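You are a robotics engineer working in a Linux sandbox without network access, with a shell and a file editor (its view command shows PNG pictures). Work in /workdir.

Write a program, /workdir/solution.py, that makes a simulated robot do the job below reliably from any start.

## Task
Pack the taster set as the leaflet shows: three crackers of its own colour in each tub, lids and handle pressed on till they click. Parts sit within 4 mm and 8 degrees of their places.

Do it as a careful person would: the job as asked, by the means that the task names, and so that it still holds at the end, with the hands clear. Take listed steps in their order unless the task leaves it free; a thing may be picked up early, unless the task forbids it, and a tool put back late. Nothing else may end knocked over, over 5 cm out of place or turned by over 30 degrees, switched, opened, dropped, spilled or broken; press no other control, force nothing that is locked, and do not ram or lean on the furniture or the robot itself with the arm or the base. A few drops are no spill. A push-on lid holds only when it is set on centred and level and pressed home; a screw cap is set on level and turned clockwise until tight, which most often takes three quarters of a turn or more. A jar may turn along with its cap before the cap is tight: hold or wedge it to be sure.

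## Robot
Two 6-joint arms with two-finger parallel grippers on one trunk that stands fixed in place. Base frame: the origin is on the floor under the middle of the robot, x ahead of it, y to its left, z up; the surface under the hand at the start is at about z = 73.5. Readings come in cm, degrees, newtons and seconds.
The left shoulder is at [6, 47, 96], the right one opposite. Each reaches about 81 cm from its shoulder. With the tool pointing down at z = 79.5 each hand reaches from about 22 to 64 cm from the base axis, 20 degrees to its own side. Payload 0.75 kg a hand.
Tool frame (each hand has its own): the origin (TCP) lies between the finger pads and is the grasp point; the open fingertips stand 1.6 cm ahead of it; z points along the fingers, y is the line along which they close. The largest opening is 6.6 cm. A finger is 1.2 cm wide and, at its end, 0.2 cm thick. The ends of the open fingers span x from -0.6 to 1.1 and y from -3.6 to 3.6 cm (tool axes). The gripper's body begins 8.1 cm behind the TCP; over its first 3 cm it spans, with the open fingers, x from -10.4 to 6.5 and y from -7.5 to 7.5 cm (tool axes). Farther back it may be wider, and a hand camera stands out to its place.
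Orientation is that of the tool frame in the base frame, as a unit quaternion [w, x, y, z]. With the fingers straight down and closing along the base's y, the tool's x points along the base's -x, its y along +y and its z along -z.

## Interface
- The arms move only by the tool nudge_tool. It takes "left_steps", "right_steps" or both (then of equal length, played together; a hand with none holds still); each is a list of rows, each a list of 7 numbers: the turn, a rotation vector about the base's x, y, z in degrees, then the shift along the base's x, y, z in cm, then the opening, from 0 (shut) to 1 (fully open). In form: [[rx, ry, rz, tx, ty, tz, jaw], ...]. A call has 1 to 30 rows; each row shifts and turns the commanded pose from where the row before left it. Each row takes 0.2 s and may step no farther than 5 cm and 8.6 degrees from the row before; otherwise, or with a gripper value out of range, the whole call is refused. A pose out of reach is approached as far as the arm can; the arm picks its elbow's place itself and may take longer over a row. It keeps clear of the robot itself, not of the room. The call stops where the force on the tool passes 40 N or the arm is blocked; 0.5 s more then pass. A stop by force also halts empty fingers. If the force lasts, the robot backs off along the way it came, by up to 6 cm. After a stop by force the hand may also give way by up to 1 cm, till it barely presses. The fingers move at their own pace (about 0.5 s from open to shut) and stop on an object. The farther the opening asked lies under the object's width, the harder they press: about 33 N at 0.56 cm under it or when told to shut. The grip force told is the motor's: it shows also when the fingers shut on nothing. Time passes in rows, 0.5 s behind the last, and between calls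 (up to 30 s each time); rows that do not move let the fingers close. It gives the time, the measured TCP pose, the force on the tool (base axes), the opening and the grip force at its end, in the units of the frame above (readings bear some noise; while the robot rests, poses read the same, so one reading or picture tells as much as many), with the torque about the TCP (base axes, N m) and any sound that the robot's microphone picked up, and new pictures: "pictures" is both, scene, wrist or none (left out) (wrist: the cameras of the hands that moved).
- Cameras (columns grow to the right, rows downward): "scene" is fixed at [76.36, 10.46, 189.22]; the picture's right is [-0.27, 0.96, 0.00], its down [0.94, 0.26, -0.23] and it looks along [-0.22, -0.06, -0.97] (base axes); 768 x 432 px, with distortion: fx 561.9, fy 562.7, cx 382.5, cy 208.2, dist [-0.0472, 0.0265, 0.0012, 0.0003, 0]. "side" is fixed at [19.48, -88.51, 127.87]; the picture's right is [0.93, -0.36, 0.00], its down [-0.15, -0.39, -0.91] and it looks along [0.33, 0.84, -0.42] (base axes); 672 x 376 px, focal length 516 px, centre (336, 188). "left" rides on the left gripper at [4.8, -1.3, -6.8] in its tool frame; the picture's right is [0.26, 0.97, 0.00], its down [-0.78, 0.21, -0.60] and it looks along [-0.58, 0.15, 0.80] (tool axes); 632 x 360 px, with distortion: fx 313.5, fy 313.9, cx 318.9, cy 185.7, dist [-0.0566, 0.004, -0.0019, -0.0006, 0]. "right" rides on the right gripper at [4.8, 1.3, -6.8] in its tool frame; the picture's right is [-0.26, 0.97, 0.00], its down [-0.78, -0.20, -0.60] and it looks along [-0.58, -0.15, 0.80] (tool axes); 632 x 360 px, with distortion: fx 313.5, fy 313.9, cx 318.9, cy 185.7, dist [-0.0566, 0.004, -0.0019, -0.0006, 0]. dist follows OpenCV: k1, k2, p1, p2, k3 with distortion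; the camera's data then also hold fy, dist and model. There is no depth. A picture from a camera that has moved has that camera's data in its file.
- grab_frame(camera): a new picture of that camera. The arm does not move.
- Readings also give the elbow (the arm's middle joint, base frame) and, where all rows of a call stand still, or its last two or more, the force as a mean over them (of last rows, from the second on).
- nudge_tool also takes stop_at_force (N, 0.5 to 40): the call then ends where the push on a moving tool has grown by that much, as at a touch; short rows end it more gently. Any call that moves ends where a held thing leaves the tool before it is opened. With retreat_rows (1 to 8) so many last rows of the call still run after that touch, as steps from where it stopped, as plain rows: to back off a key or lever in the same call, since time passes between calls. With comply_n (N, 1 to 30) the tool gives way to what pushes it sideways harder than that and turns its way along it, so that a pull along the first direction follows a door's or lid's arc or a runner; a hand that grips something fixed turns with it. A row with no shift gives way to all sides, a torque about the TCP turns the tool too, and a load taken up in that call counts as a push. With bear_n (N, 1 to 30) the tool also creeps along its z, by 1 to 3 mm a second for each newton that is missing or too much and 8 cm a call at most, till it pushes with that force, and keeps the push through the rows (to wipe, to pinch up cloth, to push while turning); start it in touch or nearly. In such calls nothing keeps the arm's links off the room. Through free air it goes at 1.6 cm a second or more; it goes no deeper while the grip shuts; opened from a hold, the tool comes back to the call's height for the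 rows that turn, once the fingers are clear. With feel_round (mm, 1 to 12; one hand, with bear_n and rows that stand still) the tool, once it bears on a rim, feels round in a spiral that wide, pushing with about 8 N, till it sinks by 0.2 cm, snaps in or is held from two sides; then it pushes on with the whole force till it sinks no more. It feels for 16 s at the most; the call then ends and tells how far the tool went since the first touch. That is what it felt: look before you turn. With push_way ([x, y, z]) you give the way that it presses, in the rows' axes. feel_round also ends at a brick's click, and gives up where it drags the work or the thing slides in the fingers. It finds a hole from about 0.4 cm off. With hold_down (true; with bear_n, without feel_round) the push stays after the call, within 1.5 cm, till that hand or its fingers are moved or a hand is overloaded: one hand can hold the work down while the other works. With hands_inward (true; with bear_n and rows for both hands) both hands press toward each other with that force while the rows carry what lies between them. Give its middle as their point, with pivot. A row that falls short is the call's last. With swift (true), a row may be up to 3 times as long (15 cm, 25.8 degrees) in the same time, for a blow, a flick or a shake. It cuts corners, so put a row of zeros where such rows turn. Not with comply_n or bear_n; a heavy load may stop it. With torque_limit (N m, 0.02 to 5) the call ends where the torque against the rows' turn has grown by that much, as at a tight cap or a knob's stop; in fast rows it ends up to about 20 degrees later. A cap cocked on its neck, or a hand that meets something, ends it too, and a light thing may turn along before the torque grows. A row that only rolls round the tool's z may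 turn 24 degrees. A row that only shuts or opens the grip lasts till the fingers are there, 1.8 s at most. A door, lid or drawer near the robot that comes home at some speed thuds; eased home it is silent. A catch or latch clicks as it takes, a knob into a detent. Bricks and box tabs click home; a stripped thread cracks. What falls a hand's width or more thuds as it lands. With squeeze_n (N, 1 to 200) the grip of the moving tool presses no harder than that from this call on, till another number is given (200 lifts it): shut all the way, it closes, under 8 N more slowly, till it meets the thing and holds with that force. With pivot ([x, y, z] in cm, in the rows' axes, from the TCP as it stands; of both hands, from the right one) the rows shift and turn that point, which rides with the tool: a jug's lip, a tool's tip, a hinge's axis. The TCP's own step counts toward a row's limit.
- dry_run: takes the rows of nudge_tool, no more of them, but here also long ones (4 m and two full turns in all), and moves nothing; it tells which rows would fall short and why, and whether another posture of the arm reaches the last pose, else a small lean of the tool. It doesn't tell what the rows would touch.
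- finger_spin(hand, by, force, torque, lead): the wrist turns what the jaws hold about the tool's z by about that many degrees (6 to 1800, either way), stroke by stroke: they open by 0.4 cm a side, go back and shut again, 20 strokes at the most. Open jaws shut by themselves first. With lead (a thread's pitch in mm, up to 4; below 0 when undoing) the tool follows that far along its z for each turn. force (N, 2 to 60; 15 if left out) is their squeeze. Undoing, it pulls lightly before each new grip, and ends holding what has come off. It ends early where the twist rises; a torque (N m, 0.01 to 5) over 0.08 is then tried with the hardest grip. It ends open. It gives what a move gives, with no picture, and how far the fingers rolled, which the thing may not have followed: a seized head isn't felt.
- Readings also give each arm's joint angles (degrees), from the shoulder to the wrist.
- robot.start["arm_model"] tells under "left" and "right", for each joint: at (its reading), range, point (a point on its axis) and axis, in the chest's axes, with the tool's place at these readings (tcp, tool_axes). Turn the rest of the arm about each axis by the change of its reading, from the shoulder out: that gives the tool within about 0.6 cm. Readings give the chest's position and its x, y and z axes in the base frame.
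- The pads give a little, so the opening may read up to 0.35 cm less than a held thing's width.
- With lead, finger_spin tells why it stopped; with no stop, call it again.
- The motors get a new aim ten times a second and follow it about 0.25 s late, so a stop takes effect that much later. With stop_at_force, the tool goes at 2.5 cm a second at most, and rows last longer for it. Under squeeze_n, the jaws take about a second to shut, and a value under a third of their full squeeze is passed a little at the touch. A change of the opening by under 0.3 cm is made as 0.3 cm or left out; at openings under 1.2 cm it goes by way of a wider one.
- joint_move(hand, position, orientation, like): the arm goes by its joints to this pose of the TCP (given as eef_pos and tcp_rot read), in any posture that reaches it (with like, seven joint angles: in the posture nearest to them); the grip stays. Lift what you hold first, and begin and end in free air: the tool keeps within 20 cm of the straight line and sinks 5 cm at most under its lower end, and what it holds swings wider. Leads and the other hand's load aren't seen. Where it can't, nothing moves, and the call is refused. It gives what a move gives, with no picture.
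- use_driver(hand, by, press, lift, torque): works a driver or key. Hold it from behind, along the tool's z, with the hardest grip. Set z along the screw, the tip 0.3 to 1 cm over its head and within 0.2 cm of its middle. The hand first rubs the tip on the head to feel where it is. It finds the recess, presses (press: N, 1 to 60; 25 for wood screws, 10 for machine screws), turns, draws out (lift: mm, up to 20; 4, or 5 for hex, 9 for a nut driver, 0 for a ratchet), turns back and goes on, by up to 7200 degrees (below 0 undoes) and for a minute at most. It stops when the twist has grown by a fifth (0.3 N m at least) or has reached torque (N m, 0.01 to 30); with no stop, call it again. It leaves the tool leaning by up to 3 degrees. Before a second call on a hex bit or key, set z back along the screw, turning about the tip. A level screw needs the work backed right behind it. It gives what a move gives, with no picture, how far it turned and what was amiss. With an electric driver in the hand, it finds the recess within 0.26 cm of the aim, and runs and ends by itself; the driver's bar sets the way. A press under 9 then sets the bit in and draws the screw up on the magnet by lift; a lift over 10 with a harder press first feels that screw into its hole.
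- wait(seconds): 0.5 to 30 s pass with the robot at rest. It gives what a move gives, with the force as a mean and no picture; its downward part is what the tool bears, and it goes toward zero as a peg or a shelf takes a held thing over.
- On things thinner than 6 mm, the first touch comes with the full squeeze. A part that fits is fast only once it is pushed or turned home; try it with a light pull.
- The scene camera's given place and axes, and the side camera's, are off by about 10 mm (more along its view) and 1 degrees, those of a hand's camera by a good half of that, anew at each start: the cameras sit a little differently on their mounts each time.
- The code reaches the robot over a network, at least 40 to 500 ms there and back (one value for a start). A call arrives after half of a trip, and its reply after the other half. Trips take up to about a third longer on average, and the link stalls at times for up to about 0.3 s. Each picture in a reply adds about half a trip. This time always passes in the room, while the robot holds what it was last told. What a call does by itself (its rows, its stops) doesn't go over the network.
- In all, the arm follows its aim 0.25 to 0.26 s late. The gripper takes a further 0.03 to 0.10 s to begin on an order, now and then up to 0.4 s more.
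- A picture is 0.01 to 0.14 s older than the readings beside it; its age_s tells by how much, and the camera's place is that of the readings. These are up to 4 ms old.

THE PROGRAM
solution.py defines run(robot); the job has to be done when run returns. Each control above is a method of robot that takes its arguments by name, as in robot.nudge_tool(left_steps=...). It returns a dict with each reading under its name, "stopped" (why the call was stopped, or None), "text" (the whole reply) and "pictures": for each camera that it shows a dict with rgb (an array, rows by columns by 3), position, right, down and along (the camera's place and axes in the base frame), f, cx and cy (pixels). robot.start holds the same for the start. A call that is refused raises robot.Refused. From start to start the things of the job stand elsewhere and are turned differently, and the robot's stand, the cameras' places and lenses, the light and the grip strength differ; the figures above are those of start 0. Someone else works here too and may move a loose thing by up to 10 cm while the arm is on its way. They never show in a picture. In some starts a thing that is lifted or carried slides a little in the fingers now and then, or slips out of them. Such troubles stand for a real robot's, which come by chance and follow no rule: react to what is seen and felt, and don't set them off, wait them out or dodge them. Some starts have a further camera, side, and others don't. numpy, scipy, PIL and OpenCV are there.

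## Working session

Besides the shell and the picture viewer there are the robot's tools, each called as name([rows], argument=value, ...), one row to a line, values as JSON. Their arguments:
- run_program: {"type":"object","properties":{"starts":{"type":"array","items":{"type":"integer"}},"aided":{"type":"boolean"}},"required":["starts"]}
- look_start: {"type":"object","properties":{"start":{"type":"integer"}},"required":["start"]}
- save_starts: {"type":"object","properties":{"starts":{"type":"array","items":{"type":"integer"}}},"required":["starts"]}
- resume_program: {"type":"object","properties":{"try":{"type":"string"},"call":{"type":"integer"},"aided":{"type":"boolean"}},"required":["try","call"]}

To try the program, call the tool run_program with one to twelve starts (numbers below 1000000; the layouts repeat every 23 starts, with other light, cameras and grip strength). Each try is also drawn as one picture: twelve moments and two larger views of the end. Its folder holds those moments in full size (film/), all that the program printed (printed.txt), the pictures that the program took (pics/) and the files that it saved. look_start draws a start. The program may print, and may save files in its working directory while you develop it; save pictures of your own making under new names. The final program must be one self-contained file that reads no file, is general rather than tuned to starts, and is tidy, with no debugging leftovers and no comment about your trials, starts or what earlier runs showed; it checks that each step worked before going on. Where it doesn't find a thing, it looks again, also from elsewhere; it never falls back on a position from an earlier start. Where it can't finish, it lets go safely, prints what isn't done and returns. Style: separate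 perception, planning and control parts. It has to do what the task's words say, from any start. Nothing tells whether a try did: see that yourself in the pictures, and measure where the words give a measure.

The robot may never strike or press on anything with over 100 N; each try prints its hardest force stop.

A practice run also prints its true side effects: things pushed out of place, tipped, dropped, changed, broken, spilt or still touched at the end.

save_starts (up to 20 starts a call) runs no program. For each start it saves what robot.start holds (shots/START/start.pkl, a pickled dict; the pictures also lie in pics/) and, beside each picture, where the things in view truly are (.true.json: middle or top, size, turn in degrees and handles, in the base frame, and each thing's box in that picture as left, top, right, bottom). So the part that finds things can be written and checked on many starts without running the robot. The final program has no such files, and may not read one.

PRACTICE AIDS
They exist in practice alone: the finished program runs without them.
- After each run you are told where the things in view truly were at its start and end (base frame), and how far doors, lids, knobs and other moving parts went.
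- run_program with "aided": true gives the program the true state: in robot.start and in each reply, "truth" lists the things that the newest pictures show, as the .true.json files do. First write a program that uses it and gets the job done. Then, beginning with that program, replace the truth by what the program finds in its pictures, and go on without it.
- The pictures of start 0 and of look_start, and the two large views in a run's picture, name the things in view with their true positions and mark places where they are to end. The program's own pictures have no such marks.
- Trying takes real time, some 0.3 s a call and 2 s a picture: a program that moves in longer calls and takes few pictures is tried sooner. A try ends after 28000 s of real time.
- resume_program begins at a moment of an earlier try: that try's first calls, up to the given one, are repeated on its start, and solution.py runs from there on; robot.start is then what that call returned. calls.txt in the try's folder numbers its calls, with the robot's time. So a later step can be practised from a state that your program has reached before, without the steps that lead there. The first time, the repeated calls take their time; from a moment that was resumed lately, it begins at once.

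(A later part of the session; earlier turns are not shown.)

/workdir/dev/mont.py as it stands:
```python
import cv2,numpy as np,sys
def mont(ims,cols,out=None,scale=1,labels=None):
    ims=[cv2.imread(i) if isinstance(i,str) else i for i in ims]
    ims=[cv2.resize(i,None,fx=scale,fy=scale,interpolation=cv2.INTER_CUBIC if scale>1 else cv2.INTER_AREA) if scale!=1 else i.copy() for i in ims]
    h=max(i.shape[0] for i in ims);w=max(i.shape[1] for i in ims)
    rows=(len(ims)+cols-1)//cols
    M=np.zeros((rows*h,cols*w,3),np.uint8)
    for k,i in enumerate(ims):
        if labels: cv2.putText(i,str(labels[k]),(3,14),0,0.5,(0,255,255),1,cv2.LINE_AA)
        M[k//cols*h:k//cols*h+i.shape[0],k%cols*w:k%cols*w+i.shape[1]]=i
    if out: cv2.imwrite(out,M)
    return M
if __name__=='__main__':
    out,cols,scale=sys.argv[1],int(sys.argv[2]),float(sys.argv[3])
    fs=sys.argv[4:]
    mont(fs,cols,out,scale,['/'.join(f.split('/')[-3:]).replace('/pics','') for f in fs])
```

```bash
cd /workdir && cat src/30_planning.py src/40_control.py
```

```text
# ======================================================================================
# Planning: how to hold the hand, where to look from and which way to go
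# ======================================================================================

EASY_REACH = 57.5


def bearing(side, place):
    return np.arctan2(place[1] - SHOULDER[side][1], place[0] - SHOULDER[side][0])


def tool_axes(azimuth, lean):
    """The fingers point down and lean toward `azimuth`; they close level, across that way."""
    return about_z(azimuth) @ about_y(-lean) @ TOOL_DOWN


def reachable(side, tool, reach=EASY_REACH):
    q = joints_for(side, tool)
    return (22 < wrist_reach(side, tool) < reach and -60 * DEG < q[1] < 66 * DEG and abs(q[3]) < 100 * DEG
            and 12 * DEG < q[4] < 118 * DEG and abs(q[5]) < 160 * DEG)


def viewpoint(model, target, distance, azimuth, slant, roll=0.0):
    """The tool pose that shows `target` between the fingertips, from `slant` off the upright."""
    sight = unit(model.mount[:3, :3] @ [0, -0.17, 1])
    axes = tool_axes(azimuth, slant - np.arctan2(-sight[0], sight[2]))
    axes = turn(axes @ sight * roll) @ axes
    return pose(np.asarray(target) - axes @ (sight * distance + model.mount[:3, 3]), axes)


def rest_pose(side):
    place = (28.0, 36.0 if side == "left" else -36.0, 103.0)
    return pose(place, tool_axes(bearing(side, place), 0.0))


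# ---- Keeping clear of things ----
# An obstacle is an upright post on the table: x, y, radius and the z of its top.

def posts(frame, xs, radius, top):
    """A row of posts along a frame's x axis."""
    points = apply(frame, np.outer(xs, [1, 0, 0]))
    return np.c_[points[:, :2], np.full(len(points), radius), points[:, 2] + top]


def hand_points(opening):
    """Points on the fingers, camera and body of a hand, in tool axes."""
    depth = np.array([0, 1, 2, 3, 4.5, 6, 8])
    y = opening / 2 + TIP_THICKNESS + OUTER_EDGE[1] * depth
    fingers = [np.c_[x, side * y, TIP_Z - depth] for side in (-1, 1)
               for x in (TIP_FRONT + OUTER_EDGE[0] * depth, TIP_BACK + INNER_EDGE[0] * depth)]
    body = list(itertools.product(np.linspace(-10.4, 6.5, 9), np.linspace(-7.5, 7.5, 7), [-8.1]))
    camera = list(itertools.product((3.5, 6.5), (-2.8, 0, 2.8), [-6.2]))
    return np.vstack(fingers + [body, camera])


def beside(points, obstacles):
    """How far each point is from each obstacle as seen from above."""
    return np.linalg.norm(points[:, None, :2] - obstacles[:, :2], axis=2) - obstacles[:, 2]


def clearance(points, obstacles):
    return np.maximum(beside(points, obstacles), points[:, 2:] - obstacles[:, 3]).min(initial=10.0)


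def lift_needed(points, obstacles, margin):
    """How far the points must rise to pass the table and the obstacles by a margin."""
    short = np.where(beside(points, obstacles) < margin, obstacles[:, 3] - points[:, 2:], -np.inf)
    return max(short.max(initial=-np.inf), TABLE - points[:, 2].min()) + margin


def route(side, start, goal, points, obstacles, margin=2.5):
    """Tool poses from start to goal: straight up, round the shoulder above everything, straight down."""
    ends = np.array([start[:3, 3], goal[:3, 3]])
    radii = np.linalg.norm(ends[:, :2] - SHOULDER[side][:2], axis=1)
    bearings = [bearing(side, end) for end in ends]
    first, last = (about_z(-angle) @ tool[:3, :3] for angle, tool in zip(bearings, (start, goal)))
    rolls = [np.arctan2(-axes[0, 1], axes[1, 1]) for axes in (first, last)]
    first, last = about_z(-rolls[0]) @ first, about_z(-rolls[1]) @ last
    swing = turn_vector(last @ first.T)
    turning = abs(bearings[1] + rolls[1] - bearings[0] - rolls[0]) + np.linalg.norm(swing)
    shares = np.linspace(0, 1, int(max(1.3 * gap(start, goal) / 3.5, turning / (7.5 * DEG))) + 2)
    tools = []
    for share in shares:
        radius, angle, roll, z = (a + share * (b - a) for a, b in (radii, bearings, rolls, ends[:, 2]))
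        place = np.r_[SHOULDER[side][:2] + radius * np.array([np.cos(angle), np.sin(angle)]), z]
        tools.append(pose(place, about_z(angle + roll) @ turn(swing * share) @ first))
    lifts = np.array([max(lift_needed(apply(tool, points), obstacles, margin), 0) for tool in tools])
    lifts = (lifts - 2.0 * np.maximum(np.abs(np.subtract.outer(*[np.arange(len(tools))] * 2)) - 1, 0)).max(1)
    tools = [raised(tool, lift) for tool, lift in zip(tools, lifts)]
    return tools[:1] * 2 * int(lifts[0] > 0.5) + tools[1:] + [tools[-1], goal] * int(lifts[-1] > 0)


# ---- Choosing a grasp ----

def grasp_pose(point, azimuth, lean, depth):
    """The tool pose that puts the middle of the pads, `depth` behind the fingertips, on a point."""
    axes = tool_axes(azimuth, lean)
    return pose(np.asarray(point) - axes @ [PAD_X - 0.08 * depth, 0, TIP_Z - depth], axes)


def strain(side, tool):
    """A cost for working at a pose: it grows near the end of the reach and with an odd wrist."""
    if not (reachable(side, tool, 59.0) and reachable(side, raised(tool, 8), 59.5)):
        return np.inf
    q = joints_for(side, tool)
    return (max(wrist_reach(side, tool) - 54.5, 0) ** 2 / 6 + (max(28 * DEG - q[4], 0) / (10 * DEG)) ** 2
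            + (q[3] / (45 * DEG)) ** 2 + (q[5] / (90 * DEG)) ** 2)


def crowding(points, obstacles, wanted=1.5, least=0.3):
    """A cost for coming near obstacles."""
    room = clearance(points, obstacles)
    return np.inf if room < least else 3 * max(wanted - room, 0) ** 2


# ======================================================================================
# Control: moving a hand, gripping and pressing
# ======================================================================================

class Trouble(Exception):
    """A step of the job could not be done."""


class Hand:
    """One arm.  Poses given to it and read from it are true poses, not the robot's readings."""

    SAG = 0.5

    def __init__(self, robot, model):
        self.robot, self.model, self.side = robot, model, model.side
        self.jaw = 1.0
        self.reply = robot.start
        self.command = raised(self.reading, 0.8)
        self.trim = np.r_[0, 0, self.SAG, 0, 0, 0]

    @property
    def reading(self):
        return forward(self.side, read_joints(self.reply, self.side))

    @property
    def pose(self):
        return self.model.true_pose(read_joints(self.reply, self.side))

    @property
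    def opening(self):
        return self.reply[self.side + "_gripper_width"]

    @property
    def force(self):
        return np.array(self.reply[self.side + "_force"])

    def _aim(self, tool):
        return nudged(forward(self.side, self.model.readings_for(tool)), self.trim)

    def _send(self, commands, speed=4.0, still=0, **options):
        """Plays straight legs through commanded poses; returns why the robot stopped, if it did."""
        rows = []
        for command in commands:
            step = difference(command, self.command)
            count = int(max(1, np.ceil(np.linalg.norm(step[:3]) / speed), np.ceil(np.linalg.norm(step[3:]) / (8 * DEG))))
            rows += [[*(step[3:] / DEG / count), *(step[:3] / count), self.jaw]] * count
            self.command = command
        rows += [[0.0] * 6 + [self.jaw]] * still
        for first in range(0, len(rows), 30):
            if first + 30 < len(rows):
                given = {key: value for key, value in options.items() if key != "pictures"}
            else:
                given = options
            self.reply = self.robot.nudge_tool(**{self.side + "_steps": rows[first:first + 30]}, **given)
            if self.reply["stopped"] or "out of reach" in self.reply["text"]:
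                self.command = self.reading
                return self.reply["stopped"] or "out of reach"
        return None

    def jump(self, tool):
        """Goes to a pose in free air by the joints, which also makes the commanded pose known."""
        command = self._aim(tool)
        x, y, z, w = Rotation.from_matrix(command[:3, :3]).as_quat()
        self.reply = self.robot.joint_move(hand=self.side, position=list(command[:3, 3]), orientation=[w, x, y, z])
        self.command = command

    def move(self, *tools, **options):
        return self._send([self._aim(tool) for tool in tools], **options)

    def shift(self, step, **options):
        return self._send([shifted(self.command, np.asarray(step, float))], **options)

    def look(self, *tools, **options):
        """Moves through the poses, if any, and takes a picture with this hand's camera."""
        self.move(*tools, still=1, pictures="wrist", **options)
        if self.side not in self.reply["pictures"]:
            self._send([], still=1, pictures="wrist")
        return WristView(self.reply, self.model)

    def arrive(self, tool, tolerance=0.1, point=(0, 0, 0), tries=6, rise=3.0):
        """Comes down onto a pose, again and again, till `point` of the tool is within tolerance.

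        The joints' friction leaves the hand off its command, but by much the same each time it
        arrives the same way, so each miss is taken off the next command.
        """
        wanted = apply(tool, point)
        for attempt in range(tries):
            command = self._aim(tool)
            stop = self._send([raised(command, rise * share) for share in (1, 1, 0.6, 0.25, 0)])
            if stop:
                return np.full(3, np.inf)
            now = self.pose
            miss, twist = apply(now, point) - wanted, difference(now, tool)[3:]
            if np.hypot(*miss[:2]) < tolerance and abs(miss[2]) < 0.25 and np.linalg.norm(twist) < 0.8 * DEG:
                break
            if np.linalg.norm(twist) < 0.5 * DEG:
                twist = np.zeros(3)
            gain = 1.0 if attempt == 0 or np.linalg.norm(miss) > 0.2 else 0.6
            self.trim -= gain * np.r_[miss - np.cross(twist, wanted - tool[:3, 3]), twist]
        return miss

    def set_jaws(self, opening, **options):
        self.jaw = float(np.clip(opening / FULL_OPENING, 0, 1))
        self._send([], still=1, **options)
        return self.opening

    def grip(self, squeeze):
        self.jaw = 0.0
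        self._send([], still=1, squeeze_n=squeeze)
        self._send([], still=2)
        return self.opening
```

```bash
cd /workdir && cat dev/mk.py dev/xbase.py dev/harness.py dev/lg.py dev/pf.py
```

```text
"""mk.py EXPERIMENT|job [RUN[_START] CALL]"""
import sys,glob,pickle,py_compile
a=sys.argv[1:]; parts=sorted(glob.glob('/workdir/src/*.py'))
s=''.join(open(f).read() for f in parts)
if a[0]!='final':
    s+=open('/workdir/dev/xbase.py').read()+open(f'/workdir/dev/{a[0]}.py').read()
    st,fr='',0
    if len(a)>1:
        r=a[1].split('_'); d=sorted(glob.glob('/workdir/runs/%03d_start%s'%(int(r[0]),r[1] if len(r)>1 else '*')))[0]; fr=int(a[2])
        N=pickle.load(open(d+'/notes.pkl','rb'))[0]; c={i:k['data'] for i,t,k in N if t=='checkpoint'}
        if fr not in c: sys.exit(f'checkpoints: {list(c)}')
        st=c[fr]
    s+=f'\n_STATE={st!r}\n_FROM={fr}\n'+open('/workdir/dev/harness.py').read()
open('/workdir/solution.py','w').write(s); py_compile.compile('/workdir/solution.py',doraise=True)

def truth(name):
    t=[v for k,v in LOG.truth.items() if all(w in k for w in name.split())][0]
    return standing(*t['centre'][:2],t['yaw']*DEG,t['foot_top_z'][0])
def tell(name):
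    for t in LOG.newest:
        if all(w in t['name'] for w in name.split()): print('   T',t['name'],t['centre'],'yaw',t['yaw'],'tilt',t['tilt'],t['foot_top_z'])
def extra(h):
    t=h.reply['text']; keys=('clock','left','right','chest')
    return [l for l in t.split('\n') if not l.startswith(keys) and l and not l.startswith('stops so')],{k:v for k,v in h.reply.items() if not k.startswith(keys+('stops so','text','pictures','truth')) and v}
def dd(a,b): return difference(a,b)*np.r_[1,1,1,[57.3]*3]
def st(h,tag=''): print(tag,'p',h.pose[:3,3],'F',h.force,'w',h.opening,h.reply[h.side+'_grasp_force'],*[e for e in extra(h) if e])
class XJob:
    def __init__(s,robot):
        s.robot=robot; s.models={k:ArmModel(k) for k in SIDES}; s.hands={k:Hand(robot,s.models[k]) for k in SIDES}
        s.cal=Calibration(s.models)
        for k in SIDES:
            s.models[k].mount=find_mount(robot.start,k); s.hands[k].jump(rest_pose(k))
        p=robot.grab_frame(camera='scene')['pictures']['scene']; v=View(p,told_camera(p)); v.hide_robot()
        c,sc=search_carrier(v); print('carrier',c[:2,3],heading(c)/DEG,sc); s.cal.new_place(c)
    def calibrate(s,side,views=((34,0,40,0),(34,35,35,20),(34,-35,45,-20),(33,10,22,-25),(36,-10,55,25))):
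        h=s.hands[side]
        for d,az,sl,roll in views:
            c=s.cal.carrier
            for more in range(0,30,3):
                T=viewpoint(h.model,c[:3,3],d,bearing(side,c[:3,3])+az*DEG,(sl+more)*DEG,roll*DEG)
                if reachable(side,T): break
            v=h.look(T); g,sc=search_carrier(v,around(c[:3,3],8),heading(c)+np.arange(-12,13,3)*DEG)
            f=fit_edges([v],g,carrier_edges,FREE,(12,8,5,3,2,2))
            print(side,round(sc,2),f.agreeing,round(f.share,2),'diff',dd(f.frame,c))
            if f.good(120,.6): s.cal.add(v,f); r=s.cal.solve()
        print(' off',h.model.offsets/DEG,'flex',h.model.flex/DEG,'car',s.cal.carrier[:2,3],heading(s.cal.carrier)/DEG)
        h.move(rest_pose(side))

# ---- development harness ----
import pickle as _pk, traceback as _tb, io as _io, base64 as _b64, zlib as _zl, time as _time
np.set_printoptions(precision=2, suppress=True, linewidth=220)
class _Log:
    def __init__(s, robot):
        s._r = robot; s.start = robot.start; s.Refused = robot.Refused; s.log = [('skipped', {}, {})] * _FROM; s.truth = {}; s.newest = []; s.refused = 0
        s._add('start', {}, robot.start)
    def _add(s, name, k, r):
        for t in r.get('truth') or []:
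            if 'cracker' not in t['name']: s.truth[t['name']] = t
        if r.get('truth'): s.newest = r['truth']
        for c, p in (r.get('pictures') or {}).items(): p['_id'] = (len(s.log), c)
        r = dict(r)
        r['pictures'] = {c: dict(p, rgb=cv2.imencode('.png', p['rgb'], [cv2.IMWRITE_PNG_COMPRESSION, 1])[1]) for c, p in (r.get('pictures') or {}).items()}
        s.log.append((name, k, r))
    def __getattr__(s, name):
        f = getattr(s._r, name)
        def g(**k):
            try: r = f(**k)
            except s.Refused as e:
                s.log.append((name, k, {'refused': str(e)})); print('REFUSED', e); raise
            s._add(name, k, r); return r
        return g
_NOTES = []
def note(tag, **k): _NOTES.append((len(LOG.log) - 1, tag, k))
_print = print
def print(*a, **k): _print('[%d]' % (len(LOG.log) - 1), *a, **k)
_vi = View.__init__
def _vinit(s, picture, frame): _vi(s, picture, frame); s.id = picture.get('_id')
View.__init__ = _vinit
_wi = WristView.__init__
def _winit(s, reply, model):
    _wi(s, reply, model); _MODELS[model.side] = model
    note('view', id=s.id, offsets=model.offsets.copy(), flex=model.flex.copy(), mount=model.mount.copy())
WristView.__init__ = _winit
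_MODELS = {}
class _P(_pk.Pickler):
    def persistent_id(s, o):
        if o is LOG: return 'robot'
        if isinstance(o, type) and o.__module__ == View.__module__: return 'class ' + o.__name__
        if isinstance(o, dict) and 'rgb' in o: return 'none'
    def reducer_override(s, o):
        if not isinstance(o, type) and type(o).__module__ == View.__module__ and o is not LOG: return type(o).__new__, (type(o),), o.__dict__
        return NotImplemented
class _U(_pk.Unpickler):
    def persistent_load(s, p): return LOG if p == 'robot' else None if p == 'none' else globals()[p[6:]]
def checkpoint(state, tag=''):
    b = _io.BytesIO(); _P(b).dump((state, LOG.truth)); note('checkpoint', data=_b64.b64encode(_zl.compress(b.getvalue())).decode()); print('CHECKPOINT', tag)
def resumed():
    if not _STATE: return None
    state, LOG.truth = _U(_io.BytesIO(_zl.decompress(_b64.b64decode(_STATE)))).load()
    return state
_run = run
def run(robot):
    global LOG
    LOG = _Log(robot); t0 = _time.time()
    try: _run(LOG)
    except Exception: print(_tb.format_exc())
    finally:
        print('real s', round(_time.time() - t0), 'cpu', round(_time.process_time()))
        _pk.dump(LOG.log, open('log.pkl', 'wb'))
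        _pk.dump((_NOTES, {k: (m.offsets, m.flex, m.mount) for k, m in _MODELS.items()}), open('notes.pkl', 'wb'))
import pickle,glob,cv2,numpy as np,sys
sys.path.insert(0,'/workdir/dev')
from mont import mont
np.set_printoptions(precision=2,suppress=True,linewidth=220)
def rundir(n,s=None): return sorted(glob.glob('/workdir/runs/%03d_start%s'%(int(n),'*' if s is None else s)))[0]
class Pic(dict):
    def __getitem__(s,k):
        v=dict.__getitem__(s,k)
        return cv2.imdecode(v,1) if k=='rgb' and v.ndim<3 else v
def load(n,s=None):
    L=pickle.load(open(rundir(n,s)+'/log.pkl','rb'))
    for t,k,r in L:
        if 'pictures' in r: r['pictures']={c:Pic(p) for c,p in r['pictures'].items()}
    return L
def lib():
    g={}
    for f in sorted(glob.glob('/workdir/src/*.py')): exec(compile(open(f).read(),f,'exec'),g)
    return g
if __name__=='__main__':
    L=load(*sys.argv[1].split('_')); out,cols,scale=sys.argv[2],int(sys.argv[3]),float(sys.argv[4]); ims=[];lab=[]
    for a in sys.argv[5:]:
        r=a.split(':')[0].split('-')
        for i in range(int(r[0]),min(int(r[-1])+1,len(L))):
          for c,p in L[i][2].get('pictures',{}).items():
            if ':' in a and a.split(':')[1]!=c: continue
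            ims.append(p['rgb'][...,::-1].copy()); lab.append(f'{i} {c}')
    mont(ims,cols,out,scale,lab); print(lab)
import sys; sys.path.insert(0,'/workdir/dev')
from lg import *; G=lib(); globals().update(G)
def models_of(d):
    M={}
    for h,(o,f,m) in d.items(): a=ArmModel(h); a.offsets,a.flex,a.mount=o,f,m; M[h]=a
    return M
def tr(r,name):
    t=[t for t in r['truth'] if all(w in t['name'] for w in name.split())][0]
    return standing(*t['centre'][:2],t['yaw']*DEG,t['foot_top_z'][0])
def overlay(v,frame,edges,S=4,half=None,raw=False,found=0):
    P=np.vstack([v.project(apply(frame,e.points)) for e in edges if len(e.points)])
    lo=np.maximum(P.min(0)-15,0).astype(int); hi=np.minimum(P.max(0)+15,[v.width,v.height]).astype(int)
    if half: c=((lo+hi)//2); lo=np.maximum(c-half,0); hi=lo+2*half
    im=cv2.resize(np.clip(v.rgb[lo[1]:hi[1],lo[0]:hi[0],::-1],0,255).astype(np.uint8),None,fx=S,fy=S,interpolation=cv2.INTER_CUBIC)
    if not raw:
        for p in P: cv2.circle(im,tuple(np.round(((p-lo+.5)*S-.5)*4).astype(int)),4,(255,255,0),-1,cv2.LINE_AA,2)
    if found:
        for e in edges:
            for p in find_edges(v,frame,e,found)[1]: cv2.circle(im,tuple(np.round(((p-lo+.5)*S-.5)*4).astype(int)),4,(0,255,255),-1,cv2.LINE_AA,2)
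    return im
def pfit(views,frame,outline,g,gs,spread,wob=(.04,.1*DEG),reaches=(6,4,3,2,2)):
    """outline(g,eye) must keep its point set for small changes of g"""
    g=np.array(g,float); g0=g.copy(); n=len(g); frames=[frame.copy() for v in views]; W=np.zeros((len(views),6)); D=np.zeros(6)
    for reach in reaches:
        rows=[];rs=[]
        for k,v in enumerate(views):
            F=nudged(frame,D+W[k]); eye=apply(inverse(F),v.eye); E=outline(g,eye); Es=[outline(g+e*1e-5,eye) for e in np.eye(n)]
            for i,e in enumerate(E):
                p,u,nn,w,_=find_edges(v,F,e,reach)
                if not len(p): continue
                idx=np.argmin(np.linalg.norm(p[:,None]-e.points[None],axis=2),1)
                f=lambda F,P:((v.project(apply(F,P))-u)*nn).sum(1)
                r=f(F,p); J=np.zeros((len(r),n+6+6*len(views)))
                for a in range(n): J[:,a]=(f(F,Es[a][i].points[idx])-r)/1e-5
                for a in range(6): J[:,n+a]=J[:,n+6+6*k+a]=(f(nudged(F,np.eye(6)[a]*1e-5),p)-r)/1e-5
                rows.append(J*np.sqrt(w)[:,None]); rs.append(r*np.sqrt(w))
        J=np.vstack(rows); r=np.concatenate(rs); x=np.r_[g-g0,D,W.ravel()]; P=1/np.r_[gs,spread,np.tile(np.repeat(wob,3),len(views))]**2; d=np.zeros(len(x))
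        for sc in np.geomspace(reach,max(.5,reach/5),8):
            w=1/(1+((r+J@d)/sc)**2); H=(J.T*w)@J+np.diag(P); d=-np.linalg.solve(H,(J.T*w)@r+P*x)
        x=x+d; g=g0+x[:n]; D=x[n:n+6]; W=x[n+6:].reshape(-1,6)
    print('n',len(r),'med',np.median(abs(r+J@d)).round(2),'g',g.round(3).tolist(),'+-',np.sqrt(np.diag(np.linalg.inv(H)))[:n].round(3),'D',D*np.r_[1,1,1,[57.3]*3]); print(W*np.r_[1,1,1,[57.3]*3])
    return g,[nudged(frame,D+w) for w in W]
def cone_sides(eye,r0,z0,r1,z1,n,x=0.0):
    e=eye-[x,0,0]; k=(r1-r0)/(z1-z0); d=np.hypot(*e[:2]); c=(r0+k*(e[2]-z0))/d
    if abs(c)>=1: return np.zeros((0,3)),np.zeros((0,3))
    a=np.arctan2(e[1],e[0]); out=[]
    for s in(-1,1):
        u=np.array([np.cos(a+s*np.arccos(c)),np.sin(a+s*np.arccos(c)),0]); out.append(segment(u*r0+[x,0,z0],u*r1+[x,0,z1],n))
    return joined(out)
def ray(v,px):
    n=cv2.undistortPoints(np.array([[px]],float),np.array([[v.focal[0],0,v.centre[0]],[0,v.focal[1],v.centre[1]],[0,0,1]]),v.lens)[0,0]
    return v.frame[:3,:3]@unit(np.r_[n,1])
def tri(obs):
    A=0;b=0
    for v,px in obs:
        d=ray(v,px); P=np.eye(3)-np.outer(d,d); A=A+P; b=b+P@v.eye
    return np.linalg.solve(A,b)
def tube(c,r,eye):
    p,t=c; to=eye-p; to=to-t*np.sum(to*t,1)[:,None]; d=np.linalg.norm(to,axis=1)[:,None]; to=to/d; s=np.cross(t,to)
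    return [(p+r*(r/d*to+k*np.sqrt(1-(r/d)**2)*s),t) for k in(-1,1)]
```

```bash
cd /workdir && cat dev/x5.py dev/x6.py dev/x7.py dev/x8.py; ls runs; cat shots/15/pics/000_scene.true.json | head -c 2500
```

```text
NONE=np.zeros((0,4))
def go(h,goal,obs,load=np.zeros((0,3)),**k):
    h.trim=np.r_[0,0,h.SAG,0,0,0]
    return route(h.side,h.pose,goal,np.vstack([hand_points(h.opening),load]),obs)
def obstacles(skip=()):
    o=[posts(standing(67.4,3.4,np.pi/2),np.linspace(-12,12,13),1.5,12.8)]
    for c in COLOURS:
        if c+' tub' not in skip: o.append(posts(truth(c+' taster tub'),[0],2.6,7.2))
        if c+' lid' not in skip: o.append(posts(truth(c+' lid'),[0],2.9,1.2))
    if 'carrier' not in skip: o.append(posts(truth('carrier'),np.linspace(-10,10,9),4.3,2.5))
    return np.vstack(o)
def run(robot):
    j=XJob(robot); j.calibrate('left'); j.calibrate('right')
    R,L=j.hands['right'],j.hands['left']
    # survey views
    for h,ts in((R,((45,-35),(48,-15),(62,-30))),(L,((50,33),(62,5)))):
        for t in ts:
            for sl in range(25,70,5):
                T=viewpoint(h.model,np.r_[t,TABLE],42,bearing(h.side,t),sl*DEG)
                if reachable(h.side,T): break
            h.look(T); print('survey',t,sl,T[:3,3])
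        h.move(rest_pose(h.side))
    # table touch
    for h,p,lean in((R,(32,-15),0),(R,(34,-10),25),(L,(33,14),0)):
        T=grasp_pose(np.r_[p,TABLE+1.2],bearing(h.side,p),lean*DEG,0)
        h.move(*go(h,T,obstacles())); h.set_jaws(4.0); print('arrive',h.arrive(T))
        for k in range(9):
            h.shift((0,0,-.25)); tips=apply(h.pose,[[x,y*2,TIP_Z] for x in(TIP_FRONT,TIP_BACK) for y in(-1,1)])
            print('tips',tips[:,2]-TABLE,'F',h.force)
        h.shift((0,0,5)); h.set_jaws(6.6)
        if h is L or lean: h.move(*go(h,rest_pose(h.side),obstacles()))
    checkpoint(j)
    # carrier
    c=j.cal.carrier; best=(np.inf,)
    for side in SIDES:
        for da in range(-60,61,10):
            for lean in range(5,41,5):
                az=bearing(side,c[:3,3])+da*DEG; T=grasp_pose(c[:3,3]+[0,0,1.5],az,lean*DEG,.35)
                if abs(np.cos(az-heading(c)))<.5: continue
                for yaw in(90,-90):
                    G=standing(29,0,yaw*DEG); T2=G@inverse(c)@T; cost=strain(side,T)+strain(side,T2)+(lean/25)**2
                    if cost<best[0]: best=(cost,side,T,T2,G,da,lean)
    _,side,T,T2,G,da,lean=best; h=j.hands[side]; print('carrier plan',side,da,lean,best[0])
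    v=h.look(*go(h,raised(T,9),obstacles())); f=fit_edges([v],c,carrier_edges,FREE); print('fit',f.agreeing,f.share,dd(f.frame,c))
    T=shifted(T,f.frame[:3,3]-c[:3,3]); print('arrive',h.arrive(raised(T,2.5),.15)); h.look(); h.shift((0,0,-2.5),speed=1); print(dd(h.pose,T)); h.grip(25); st(h,'grip')
    held=inverse(h.pose)@f.frame; load=apply(held,[[x,y,0] for x in np.linspace(-13,13,9) for y in(-4,4)])
    h.shift((0,0,4),speed=1.5); v=h.look(); f=fit_edges([v],v.tool@held,carrier_edges,FREE); print('held',f.agreeing,f.share,dd(f.frame,v.tool@held)); tell('carrier')
    T2=G@inverse(held); h.move(*go(h,raised(T2,2.5),obstacles(['carrier']),load),speed=3); print('arrive',h.arrive(raised(T2,1.2),.3)); h.shift((0,0,-1.4),speed=.5); st(h,'down'); h.set_jaws(6.6); h.shift((0,0,6),speed=2)
    v=h.look(viewpoint(h.model,G[:3,3],30,bearing(side,G[:3,3]),30*DEG)); f=fit_edges([v],G,carrier_edges,FREE,(12,8,5,3,2)); print('placed',f.agreeing,f.share,dd(f.frame,G)); tell('carrier')
    j.cal.new_place(f.frame); j.cal.add(v,f); h.move(rest_pose(side))
    for k in SIDES: j.calibrate(k,((28,0,20,0),(26,40,35,0),(26,-30,40,0)))
    checkpoint(j)
NONE=np.zeros((0,4))
def go(h,goal,obs,load=np.zeros((0,3)),**k):
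    h.trim=np.r_[0,0,h.SAG,0,0,0]
    return route(h.side,h.pose,goal,np.vstack([hand_points(h.opening),load]),obs)
def obstacles(skip=()):
    o=[posts(standing(67.4,3.4,np.pi/2),np.linspace(-12,12,13),1.5,12.8)]
    for c in COLOURS:
        if c+' tub' not in skip: o.append(posts(truth(c+' taster tub'),[0],2.6,7.2))
        if c+' lid' not in skip: o.append(posts(truth(c+' lid'),[0],2.9,1.2))
    if 'carrier' not in skip: o.append(posts(truth('carrier'),np.linspace(-10,10,9),4.3,2.5))
    return np.vstack(o)
def plan(side,p,depth,goal,obs,opening=6.6,axis=None):
    best=(np.inf,)
    for lean in range(5,46,5):
        a=min(((strain(side,T)+crowding(apply(T,hand_points(opening)),obs),da,T) for da in range(-45,46,15) for T in [grasp_pose(p,bearing(side,p)+da*DEG,lean*DEG,depth)]),key=lambda x:x[0])
        b=min(((strain(side,T)+(3*np.sin(az-axis)**2),da,T) for da in range(-45,46,15) for az in [bearing(side,goal)+da*DEG] for T in [grasp_pose(goal,az,lean*DEG,depth)]),key=lambda x:x[0])
        c=a[0]+b[0]+(lean/25)**2
        if c<best[0]: best=(c,a[2],b[2],lean,a[1],b[1])
    print('plan',best[0],best[3:]); return best[1:3]
def run(robot):
    j=resumed(); R,L=j.hands['right'],j.hands['left']; C=j.cal.carrier; done=[]
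    for col in COLOURS:
        h=R; t=truth(col+' taster tub'); S=C@pose((SOCKET_X[col],0,PLATE[2])); obs=obstacles([col+' tub']); ol=lambda e:tub_edges(e,col)
        T,T2=plan('right',t[:3,3]+[0,0,5.6],.7,S[:3,3]+[0,0,5.6],obs,axis=heading(C))
        v=h.look(*go(h,raised(T,6),obstacles())); f=fit_edges([v],t,ol,UPRIGHT,(16,10,6,3,2)); print(col,'fit',f.agreeing,f.share,dd(f.frame,t))
        T=shifted(T,f.frame[:3,3]-t[:3,3]); print('arrive',h.arrive(raised(T,3),.15)); h.shift((0,0,-3),speed=1.5); print(dd(h.pose,T)); h.grip(12); st(h,'grip')
        held=inverse(h.pose)@f.frame; load=apply(held,circle(2.6,0,12)[0])
        v=h.look(raised(T,3),speed=1.5); f=fit_edges([v],v.tool@held,ol,FREE,(16,10,6,3,2)); print('held',f.agreeing,f.share,dd(f.frame,v.tool@held)); tell(col+' taster tub')
        v=h.look(*go(h,raised(T2,5),obs,load),speed=3); f=fit_edges([v],v.tool@held,ol,FREE,(16,10,6,3,2)); print('held',f.agreeing,f.share,dd(f.frame,v.tool@held)); tell(col+' taster tub')
        g=fit_edges([v],C,lambda e:carrier_edges(e,done),FREE); print('car',g.agreeing,g.share,dd(g.frame,C))
        held=inverse(v.tool)@f.frame; T2=shifted(T2,S[:3,3]-(T2@held)[:3,3])
        print('arrive',h.arrive(raised(T2,2.3),.08,held[:3,3]))
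        for k in range(5): h.shift((0,0,-(1.5,.4,.25,.25,.25)[k]),speed=.75); print('down',(h.pose@held)[:3,3]-S[:3,3],h.force)
        h.set_jaws(6.0); v=h.look(raised(T2,6),speed=2); h.set_jaws(6.6); f=fit_edges([v],S,ol,FREE); print('seated',f.agreeing,f.share,dd(f.frame,S)); tell(col+' taster tub'); tell('carrier'); done.append(col)
    R.move(*go(R,rest_pose('right'),obstacles())); checkpoint(j)
    h=L
    for col,p,z,sq in (('green',(43.8,20.2),.25,4),('orange',(39.2,23.0),.1,4),('red',(46.7,25.6),.5,6)):
        S=C@pose((SOCKET_X[col],0,PLATE[2]+TUB_HEIGHT)); p=np.r_[p,TRAY_FLOOR+z]+[0,.25,0]
        T=grasp_pose(p,bearing('left',p),0,0); T2=grasp_pose(S[:3,3],bearing('left',S[:3,3]),0,0)
        h.look(*go(h,raised(T,5),obstacles())); h.set_jaws(4.4); print('arrive',h.arrive(raised(T,2),.15)); h.shift((0,0,-2),speed=1); print(dd(h.pose,T)); h.look(); h.grip(sq); st(h,'grip')
        h.look(raised(T,3),speed=1.5); st(h,'up'); tell(col+' cracker')
        h.move(*go(h,raised(T2,3),obstacles()),speed=3); print('arrive',h.arrive(raised(T2,1),.1)); h.shift((0,0,-1.7),speed=.6); st(h,'in'); h.look(); h.set_jaws(h.opening+.5); st(h,'rel'); h.shift((0,0,4),speed=2); h.set_jaws(6.6); h.look(); tell(col+' cracker'); tell(col+' taster tub')
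    L.move(*go(L,rest_pose('left'),obstacles())); checkpoint(j)
NONE=np.zeros((0,4))
def go(h,goal,obs,load=np.zeros((0,3)),**k):
    h.trim=np.r_[0,0,h.SAG,0,0,0]
    return route(h.side,h.pose,goal,np.vstack([hand_points(h.opening),load]),obs)
def obstacles(skip=()):
    o=[posts(standing(67.4,3.4,np.pi/2),np.linspace(-12,12,13),1.5,12.8)]
    for c in COLOURS:
        if c+' tub' not in skip: o.append(posts(truth(c+' taster tub'),[0],2.6,7.2))
        if c+' lid' not in skip: o.append(posts(truth(c+' lid'),[0],2.9,1.2))
    if 'carrier' not in skip: o.append(posts(truth('carrier'),np.linspace(-10,10,9),4.3,2.5))
    return np.vstack(o)
def plan(side,p,depth,goal,obs,opening=6.6,axis=None):
    best=(np.inf,)
    for lean in range(5,46,5):
        a=min(((strain(side,T)+crowding(apply(T,hand_points(opening)),obs),da,T) for da in range(-45,46,15) for T in [grasp_pose(p,bearing(side,p)+da*DEG,lean*DEG,depth)]),key=lambda x:x[0])
        b=min(((strain(side,T)+(3*np.sin(az-axis)**2),da,T) for da in range(-45,46,15) for az in [bearing(side,goal)+da*DEG] for T in [grasp_pose(goal,az,lean*DEG,depth)]),key=lambda x:x[0])
        c=a[0]+b[0]+(lean/25)**2
        if c<best[0]: best=(c,a[2],b[2],lean,a[1],b[1])
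    print('plan',best[0],best[3:]); return best[1:3]
def run(robot):
    j=resumed(); R,L=j.hands['right'],j.hands['left']; C=j.cal.carrier
    h=L
    for col,p,z,sq in (('red',(47.0,37.7),.25,4),('orange',(52.1,35.2),.25,4),('red',(53.8,27.5),.25,4),('orange',(51.4,22.7),.25,4)):
        S=C@pose((SOCKET_X[col],0,PLATE[2]+TUB_HEIGHT)); p=np.r_[p,TRAY_FLOOR+z]+[0,.25,0]
        T,T2=plan('left',p,0,S[:3,3],obstacles(),4.4,heading(C))
        h.move(*go(h,raised(T,3),obstacles())); h.set_jaws(4.4); print('arrive',h.arrive(raised(T,2),.15)); h.shift((0,0,-2),speed=1); h.grip(sq); st(h,'grip')
        h.move(*go(h,raised(T2,3),obstacles()),speed=3); print('arrive',h.arrive(raised(T2,1),.1)); h.shift((0,0,-1.7),speed=.6); st(h,'in'); h.set_jaws(h.opening+.4); st(h,'rel'); h.shift((0,0,4),speed=2); h.set_jaws(6.6); h.look(); tell(col+' cracker'); tell(col+' taster tub')
    L.look(*go(L,viewpoint(L.model,apply(C,(7.2,0,6)),20,-80*DEG,55*DEG),obstacles())); checkpoint(j)
    h=R; col='red'; t=truth('red lid'); S=C@pose((SOCKET_X[col],0,PLATE[2])); ol=lambda e:lid_edges(e,col); obs=obstacles(['red lid'])
    v=h.look(*go(h,viewpoint(h.model,apply(S,(0,0,6)),16,bearing('right',S[:3,3]),45*DEG),obs)); f=fit_edges([v],S,lambda e:tub_edges(e,col),FREE); print('tub',f.agreeing,f.share,dd(f.frame,S))
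    S=pose(apply(f.frame,(0,0,TUB_HEIGHT)))
    T,T2=plan('right',t[:3,3]+[0,0,.55],.3,S[:3,3]+[0,0,.55],obs,axis=heading(C))
    v=h.look(*go(h,raised(T,5),obs)); f=fit_edges([v],t,ol,UPRIGHT,(16,10,6,3,2)); print(col,'fit',f.agreeing,f.share,dd(f.frame,t))
    T=shifted(T,f.frame[:3,3]-t[:3,3]); print('arrive',h.arrive(raised(T,2),.15)); h.shift((0,0,-2),speed=1); print(dd(h.pose,T)); h.grip(15); st(h,'grip')
    held=inverse(h.pose)@f.frame; load=apply(held,circle(2.9,0,12)[0])
    v=h.look(*go(h,raised(T2,3),obs,load),speed=3); f=fit_edges([v],v.tool@held,ol,np.r_[[1]*3,[2*DEG]*3],(16,10,6,3,2)); print('held',f.agreeing,f.share,dd(f.frame,v.tool@held)); tell('red lid')
    held=inverse(v.tool)@f.frame; T2=shifted(T2,S[:3,3]-(T2@held)[:3,3])
    print('arrive',h.arrive(raised(T2,.8),.06,held[:3,3])); L.look(); tell('red lid'); tell('red taster tub'); checkpoint((j,held,S))
    for k in range(14):
        h.shift((0,0,-(.5 if k==0 else .25))); print('down',(h.pose@held)[:3,3]-S[:3,3],h.force,extra(h))
        if k%3==2: L.look(); tell('red lid')
        if h.reply['stopped']: break
    h.set_jaws(6.6); st(h); h.look(raised(T2,6),speed=2); L.look(); tell('red lid'); tell('red taster tub'); checkpoint((j,held,S))
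NONE=np.zeros((0,4))
def go(h,goal,obs,load=np.zeros((0,3)),**k):
    h.trim=np.r_[0,0,h.SAG,0,0,0]
    return route(h.side,h.pose,goal,np.vstack([hand_points(h.opening),load]),obs)
def obstacles(skip=()):
    o=[posts(standing(67.4,3.4,np.pi/2),np.linspace(-12,12,13),1.5,12.8)]
    for c in COLOURS:
        if c+' tub' not in skip: o.append(posts(truth(c+' taster tub'),[0],2.6,7.2))
        if c+' lid' not in skip: o.append(posts(truth(c+' lid'),[0],2.9,1.2))
    if 'carrier' not in skip: o.append(posts(truth('carrier'),np.linspace(-10,10,9),4.3,2.5))
    return np.vstack(o)
def plan(side,p,depth,goal,obs,opening=6.6,axis=None):
    best=(np.inf,)
    for lean in range(5,46,5):
        a=min(((strain(side,T)+crowding(apply(T,hand_points(opening)),obs),da,T) for da in range(-45,46,15) for T in [grasp_pose(p,bearing(side,p)+da*DEG,lean*DEG,depth)]),key=lambda x:x[0])
        b=min(((strain(side,T)+(3*np.sin(az-axis)**2),da,T) for da in range(-45,46,15) for az in [bearing(side,goal)+da*DEG] for T in [grasp_pose(goal,az,lean*DEG,depth)]),key=lambda x:x[0])
        c=a[0]+b[0]+(lean/25)**2
        if c<best[0]: best=(c,a[2],b[2],lean,a[1],b[1])
    print('plan',best[0],best[3:]); return best[1:3]
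def tellin(col):
    print('   IN',[(t['centre'],t['tilt']) for t in LOG.newest if col in t['name'] and t['centre'][0]<33 and t['centre'][1]<14])
def run(robot):
    j=resumed(); R,L=j.hands['right'],j.hands['left']; C=j.cal.carrier
    h=L; col='green'; S=C@pose((SOCKET_X['red'],0,PLATE[2]+TUB_HEIGHT)); T2=grasp_pose(S[:3,3],bearing('left',S[:3,3]),5*DEG,0)
    h.move(*go(h,raised(T2,3),obstacles())); h.set_jaws(1.6); print('arrive',h.arrive(raised(T2,0),.08)); h.shift((0,0,-1.8),speed=.6)
    for k in range(8):
        h.shift((0,0,-.3)); print('probe',apply(h.pose,(PAD_X,0,TIP_Z))-S[:3,3],h.force)
        if h.force[2]>11: break
    h.look(); tellin('red'); h.shift((0,0,7),speed=1.5)
    for col,p,z,sq,dep in (('red',(47.0,37.7),1.15,4,2.2),('red',(46.7,25.6),1.0,4,2.2),('red',(53.8,27.5),1.25,4,2.0),('orange',(52.1,35.2),1.15,4,2.2),('orange',(39.2,23.0),.8,4,1.8),('orange',(51.4,22.7),1.15,4,2.0)):
        S=C@pose((SOCKET_X[col],0,PLATE[2]+TUB_HEIGHT)); p=np.r_[p,TRAY_FLOOR+z]+[0,.25,0]
        T,T2=plan('left',p,0,S[:3,3],obstacles(),4.4,heading(C))
        h.move(*go(h,raised(T,3),obstacles())); h.set_jaws(3.4); print('arrive',h.arrive(raised(T,2),.1)); h.shift((0,0,-2),speed=1); print(dd(h.pose,T)); h.grip(sq); st(h,'grip')
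        h.move(*go(h,raised(T2,4),obstacles()),speed=3); print('arrive',h.arrive(raised(T2,1.5),.08)); h.look(); st(h,'held'); tellin(col)
        if h.opening<.5: continue
        h.shift((0,0,-1.5-dep),speed=.6); print('in',apply(h.pose,(PAD_X,0,TIP_Z))-S[:3,3],h.force); h.set_jaws(h.opening+.4); st(h,'rel'); h.shift((0,0,5),speed=1.5); h.set_jaws(6.6); h.look(); tellin(col)
003_start0
004_start20
005_start15
005_start19
006_start15
007_start15
008_start15
009_start15
010_start15
011_start15
012_start15
013_start15
014_start15
015_start15
{"time_s": 0.0, "things": [{"name": "pink tub carrier", "centre": [45.3, 3.0, 74.7], "size": [26.4, 8.4, 2.5], "yaw": 178.0, "tilt": 0, "foot_top_z": [73.5, 76.0], "box": [331, 147, 420, 217]}, {"name": "green taster tub", "centre": [42.6, -25.7, 77.1], "size": [5.1, 5.1, 7.2], "yaw": 43.0, "tilt": 0, "foot_top_z": [73.5, 80.7], "box": [303, 251, 325, 270]}, {"name": "green wheel cracker", "centre": [44.6, 33.2, 74.7], "size": [3.0, 3.0, 1.6], "yaw": -163.0, "tilt": 0, "foot_top_z": [73.9, 75.5], "box": [420, 92, 429, 101]}, {"name": "green wheel cracker", "centre": [43.8, 20.2, 74.7], "size": [3.0, 3.0, 1.6], "yaw": 109.0, "tilt": 0, "foot_top_z": [73.9, 75.5], "box": [396, 126, 406, 135]}, {"name": "green wheel cracker", "centre": [56.7, 32.6, 74.7], "size": [3.0, 3.0, 1.6], "yaw": -119.0, "tilt": 0, "foot_top_z": [73.9, 75.5], "box": [453, 113, 463, 123]}, {"name": "orange taster tub", "centre": [50.4, -37.4, 77.1], "size": [5.1, 5.1, 7.2], "yaw": -163.0, "tilt": 0, "foot_top_z": [73.5, 80.7], "box": [305, 301, 326, 322]}, {"name": "orange wheel cracker", "centre": [39.2, 23.0, 74.7], "size": [3.0, 3.0, 1.6], "yaw": -127.0, "tilt": 0, "foot_top_z": [73.9, 75.5], "box": [388, 110, 398, 120]}, {"name": "orange wheel cracker", "centre":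 [52.1, 35.2, 74.7], "size": [3.0, 3.0, 1.6], "yaw": 56.0, "tilt": 0, "foot_top_z": [73.9, 75.5], "box": [444, 98, 454, 108]}, {"name": "orange wheel cracker", "centre": [51.4, 22.7, 74.7], "size": [3.0, 3.0, 1.6], "yaw": 39.0, "tilt": 0, "foot_top_z": [73.9, 75.5], "box": [422, 131, 432, 141]}, {"name": "red taster tub", "centre": [54.5, -26.7, 77.1], "size": [5.1, 5.1, 7.2], "yaw": 42.0, "tilt": 0, "foot_top_z": [73.5, 80.7], "box": [338, 276, 357, 296]}, {"name": "red wheel cracker", "centre": [47.0, 37.7, 74.7], "size": [3.0, 3.0, 1.6], "yaw": 53.0, "tilt": 0, "foot_top_z": [73.9, 75.5], "box": [434, 84, 444, 93]}, {"name": "red wheel cracker", "centre": [46.7, 25.6, 74.7], "size": [3.0, 3.0, 1.6], "yaw": -45.0, "tilt": 0, "foot_top_z": [73.9, 75.5], "box": [413, 115, 423, 125]}, {"name": "red wheel cracker", "centre": [53.8, 27.5, 74.7], "size": [3.0, 3.0, 1.6], "yaw": 142.0, "tilt": 0, "foot_top_z": [73.9, 75.5], "box": [437, 122, 446, 132]}, {"name": "green taster lid", "centre": [69.8, -39.4, 74.1], "size": [5.8, 5.8, 1.2], "yaw": 50.0, "tilt": 0, "foot_top_z": [73.5, 74.6], "box": [362, 340, 383, 363]}, {"name": "orange taster lid", "centre": [68.8, -17.4, 74.1], "size": [5.8, 5.8, 1.2], "yaw": 1.0, "tilt": 0, "foot
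```

View /workdir/start0/pics/000_scene.png

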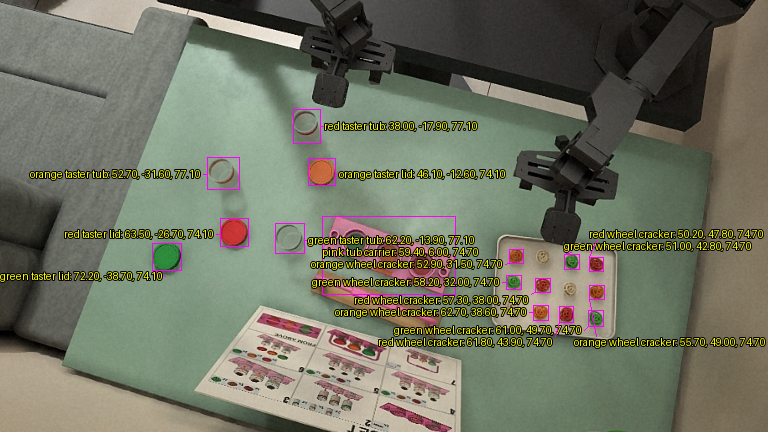

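View /workdir/start0/pics/000_side.png

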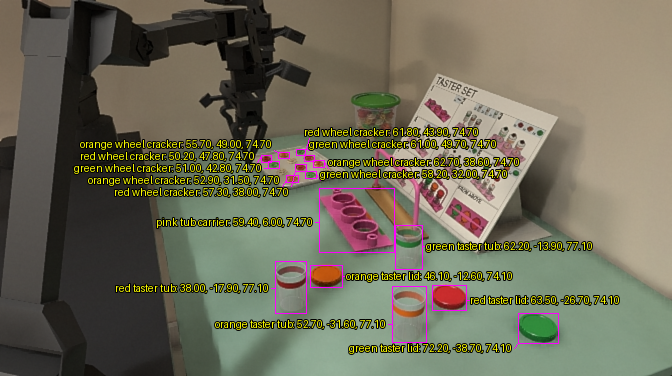

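```bash
cd /workdir && python dev/lg.py 11 v/h.png 3 1 28-31 33-36 37 && ls v | head -100
```

```text
['28 right', '29 right', '30 right', '31 right', '33 left', '34 left', '35 left', '36 left', '37 left']
a.png
b.png
c.png
h.png
```

View /workdir/v/h.png

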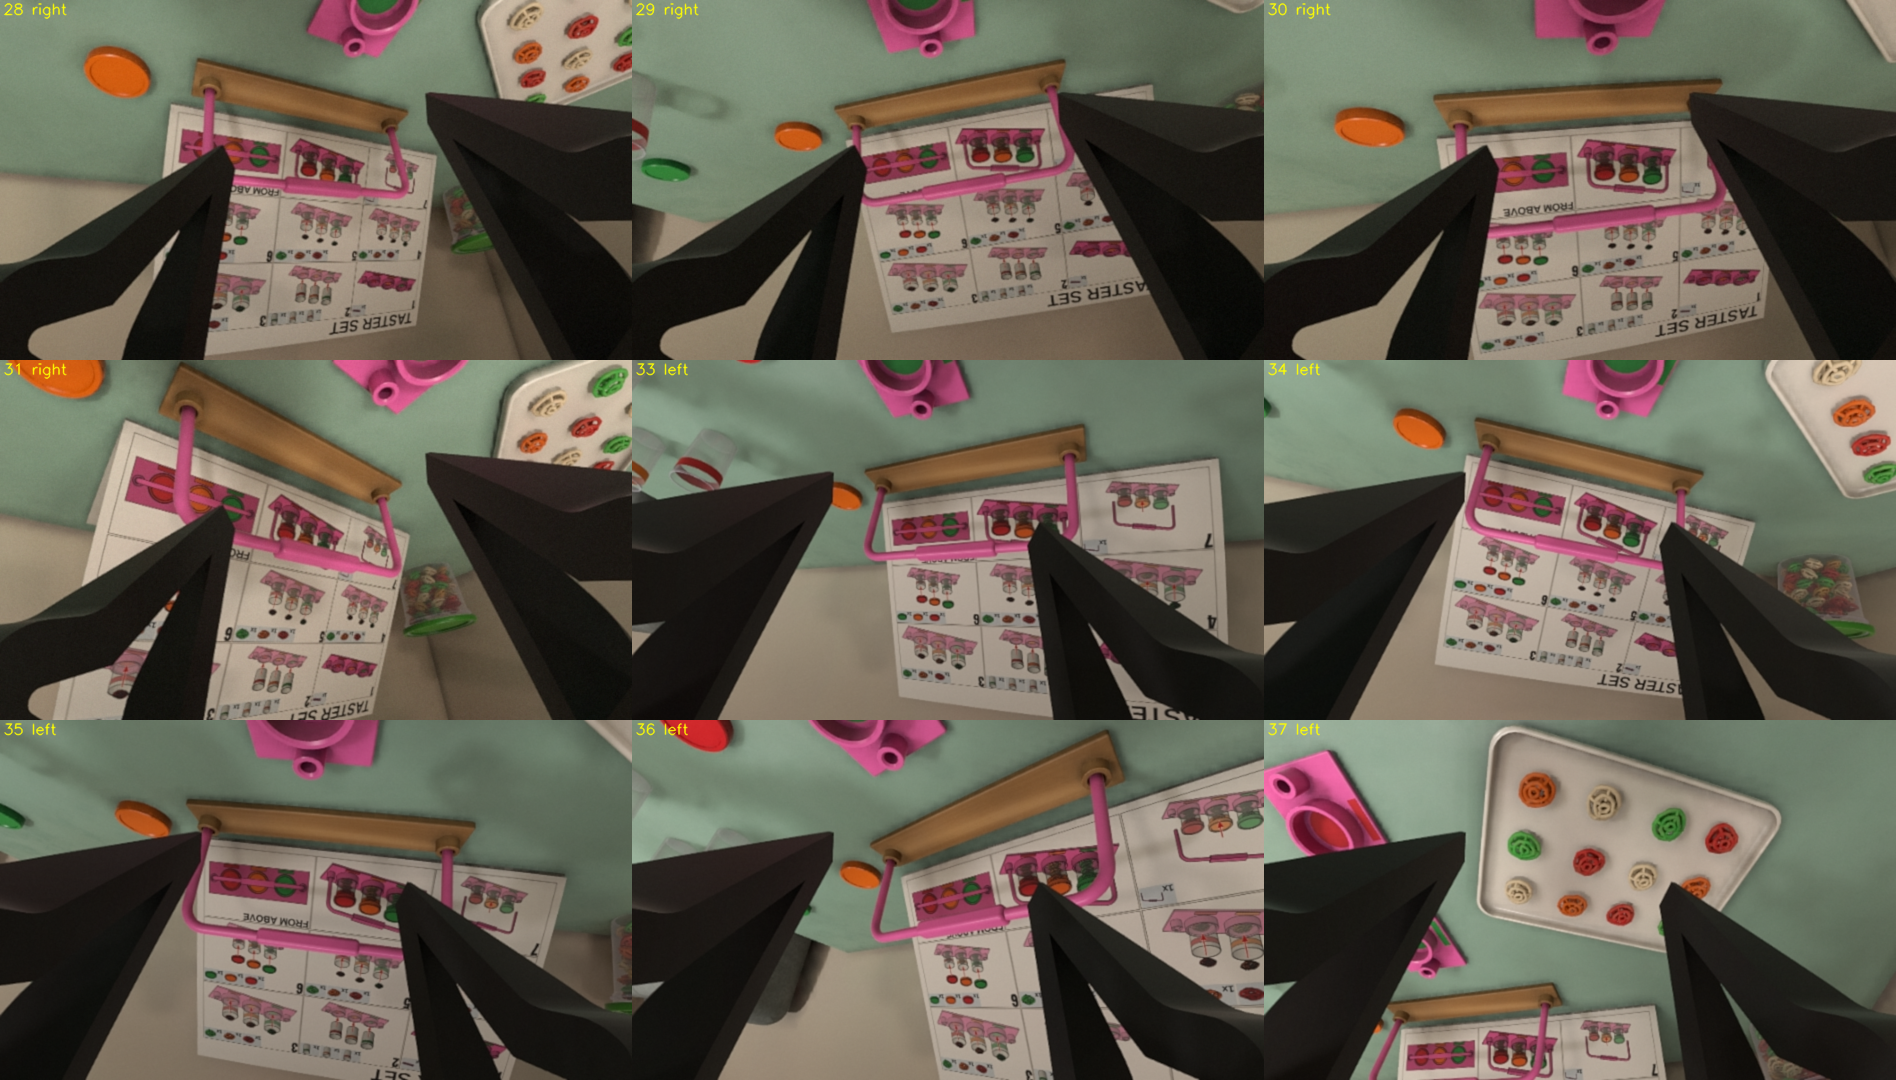

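```bash
cd /workdir && python - <<'E'
import cv2,numpy as np,glob,sys
sys.path.insert(0,'dev')
from mont import mont
ims=[]
for s in (0,1,2,3,4,5):
    a=cv2.imread(f'shots/{s}/pics/000_scene.png'); 
    a=(255*(a/255.)**0.55).astype(np.uint8); ims.append(a[0:290,200:700])
for f in sorted(glob.glob('shots/*/pics/000_side.png'))[:6]:
    a=cv2.imread(f); a=(255*(a/255.)**0.55).astype(np.uint8); ims.append(a[0:290,60:560])
mont(ims,4,'v/a.png',1,[str(i) for i in range(len(ims))])
E
```

```text
(no output)
```

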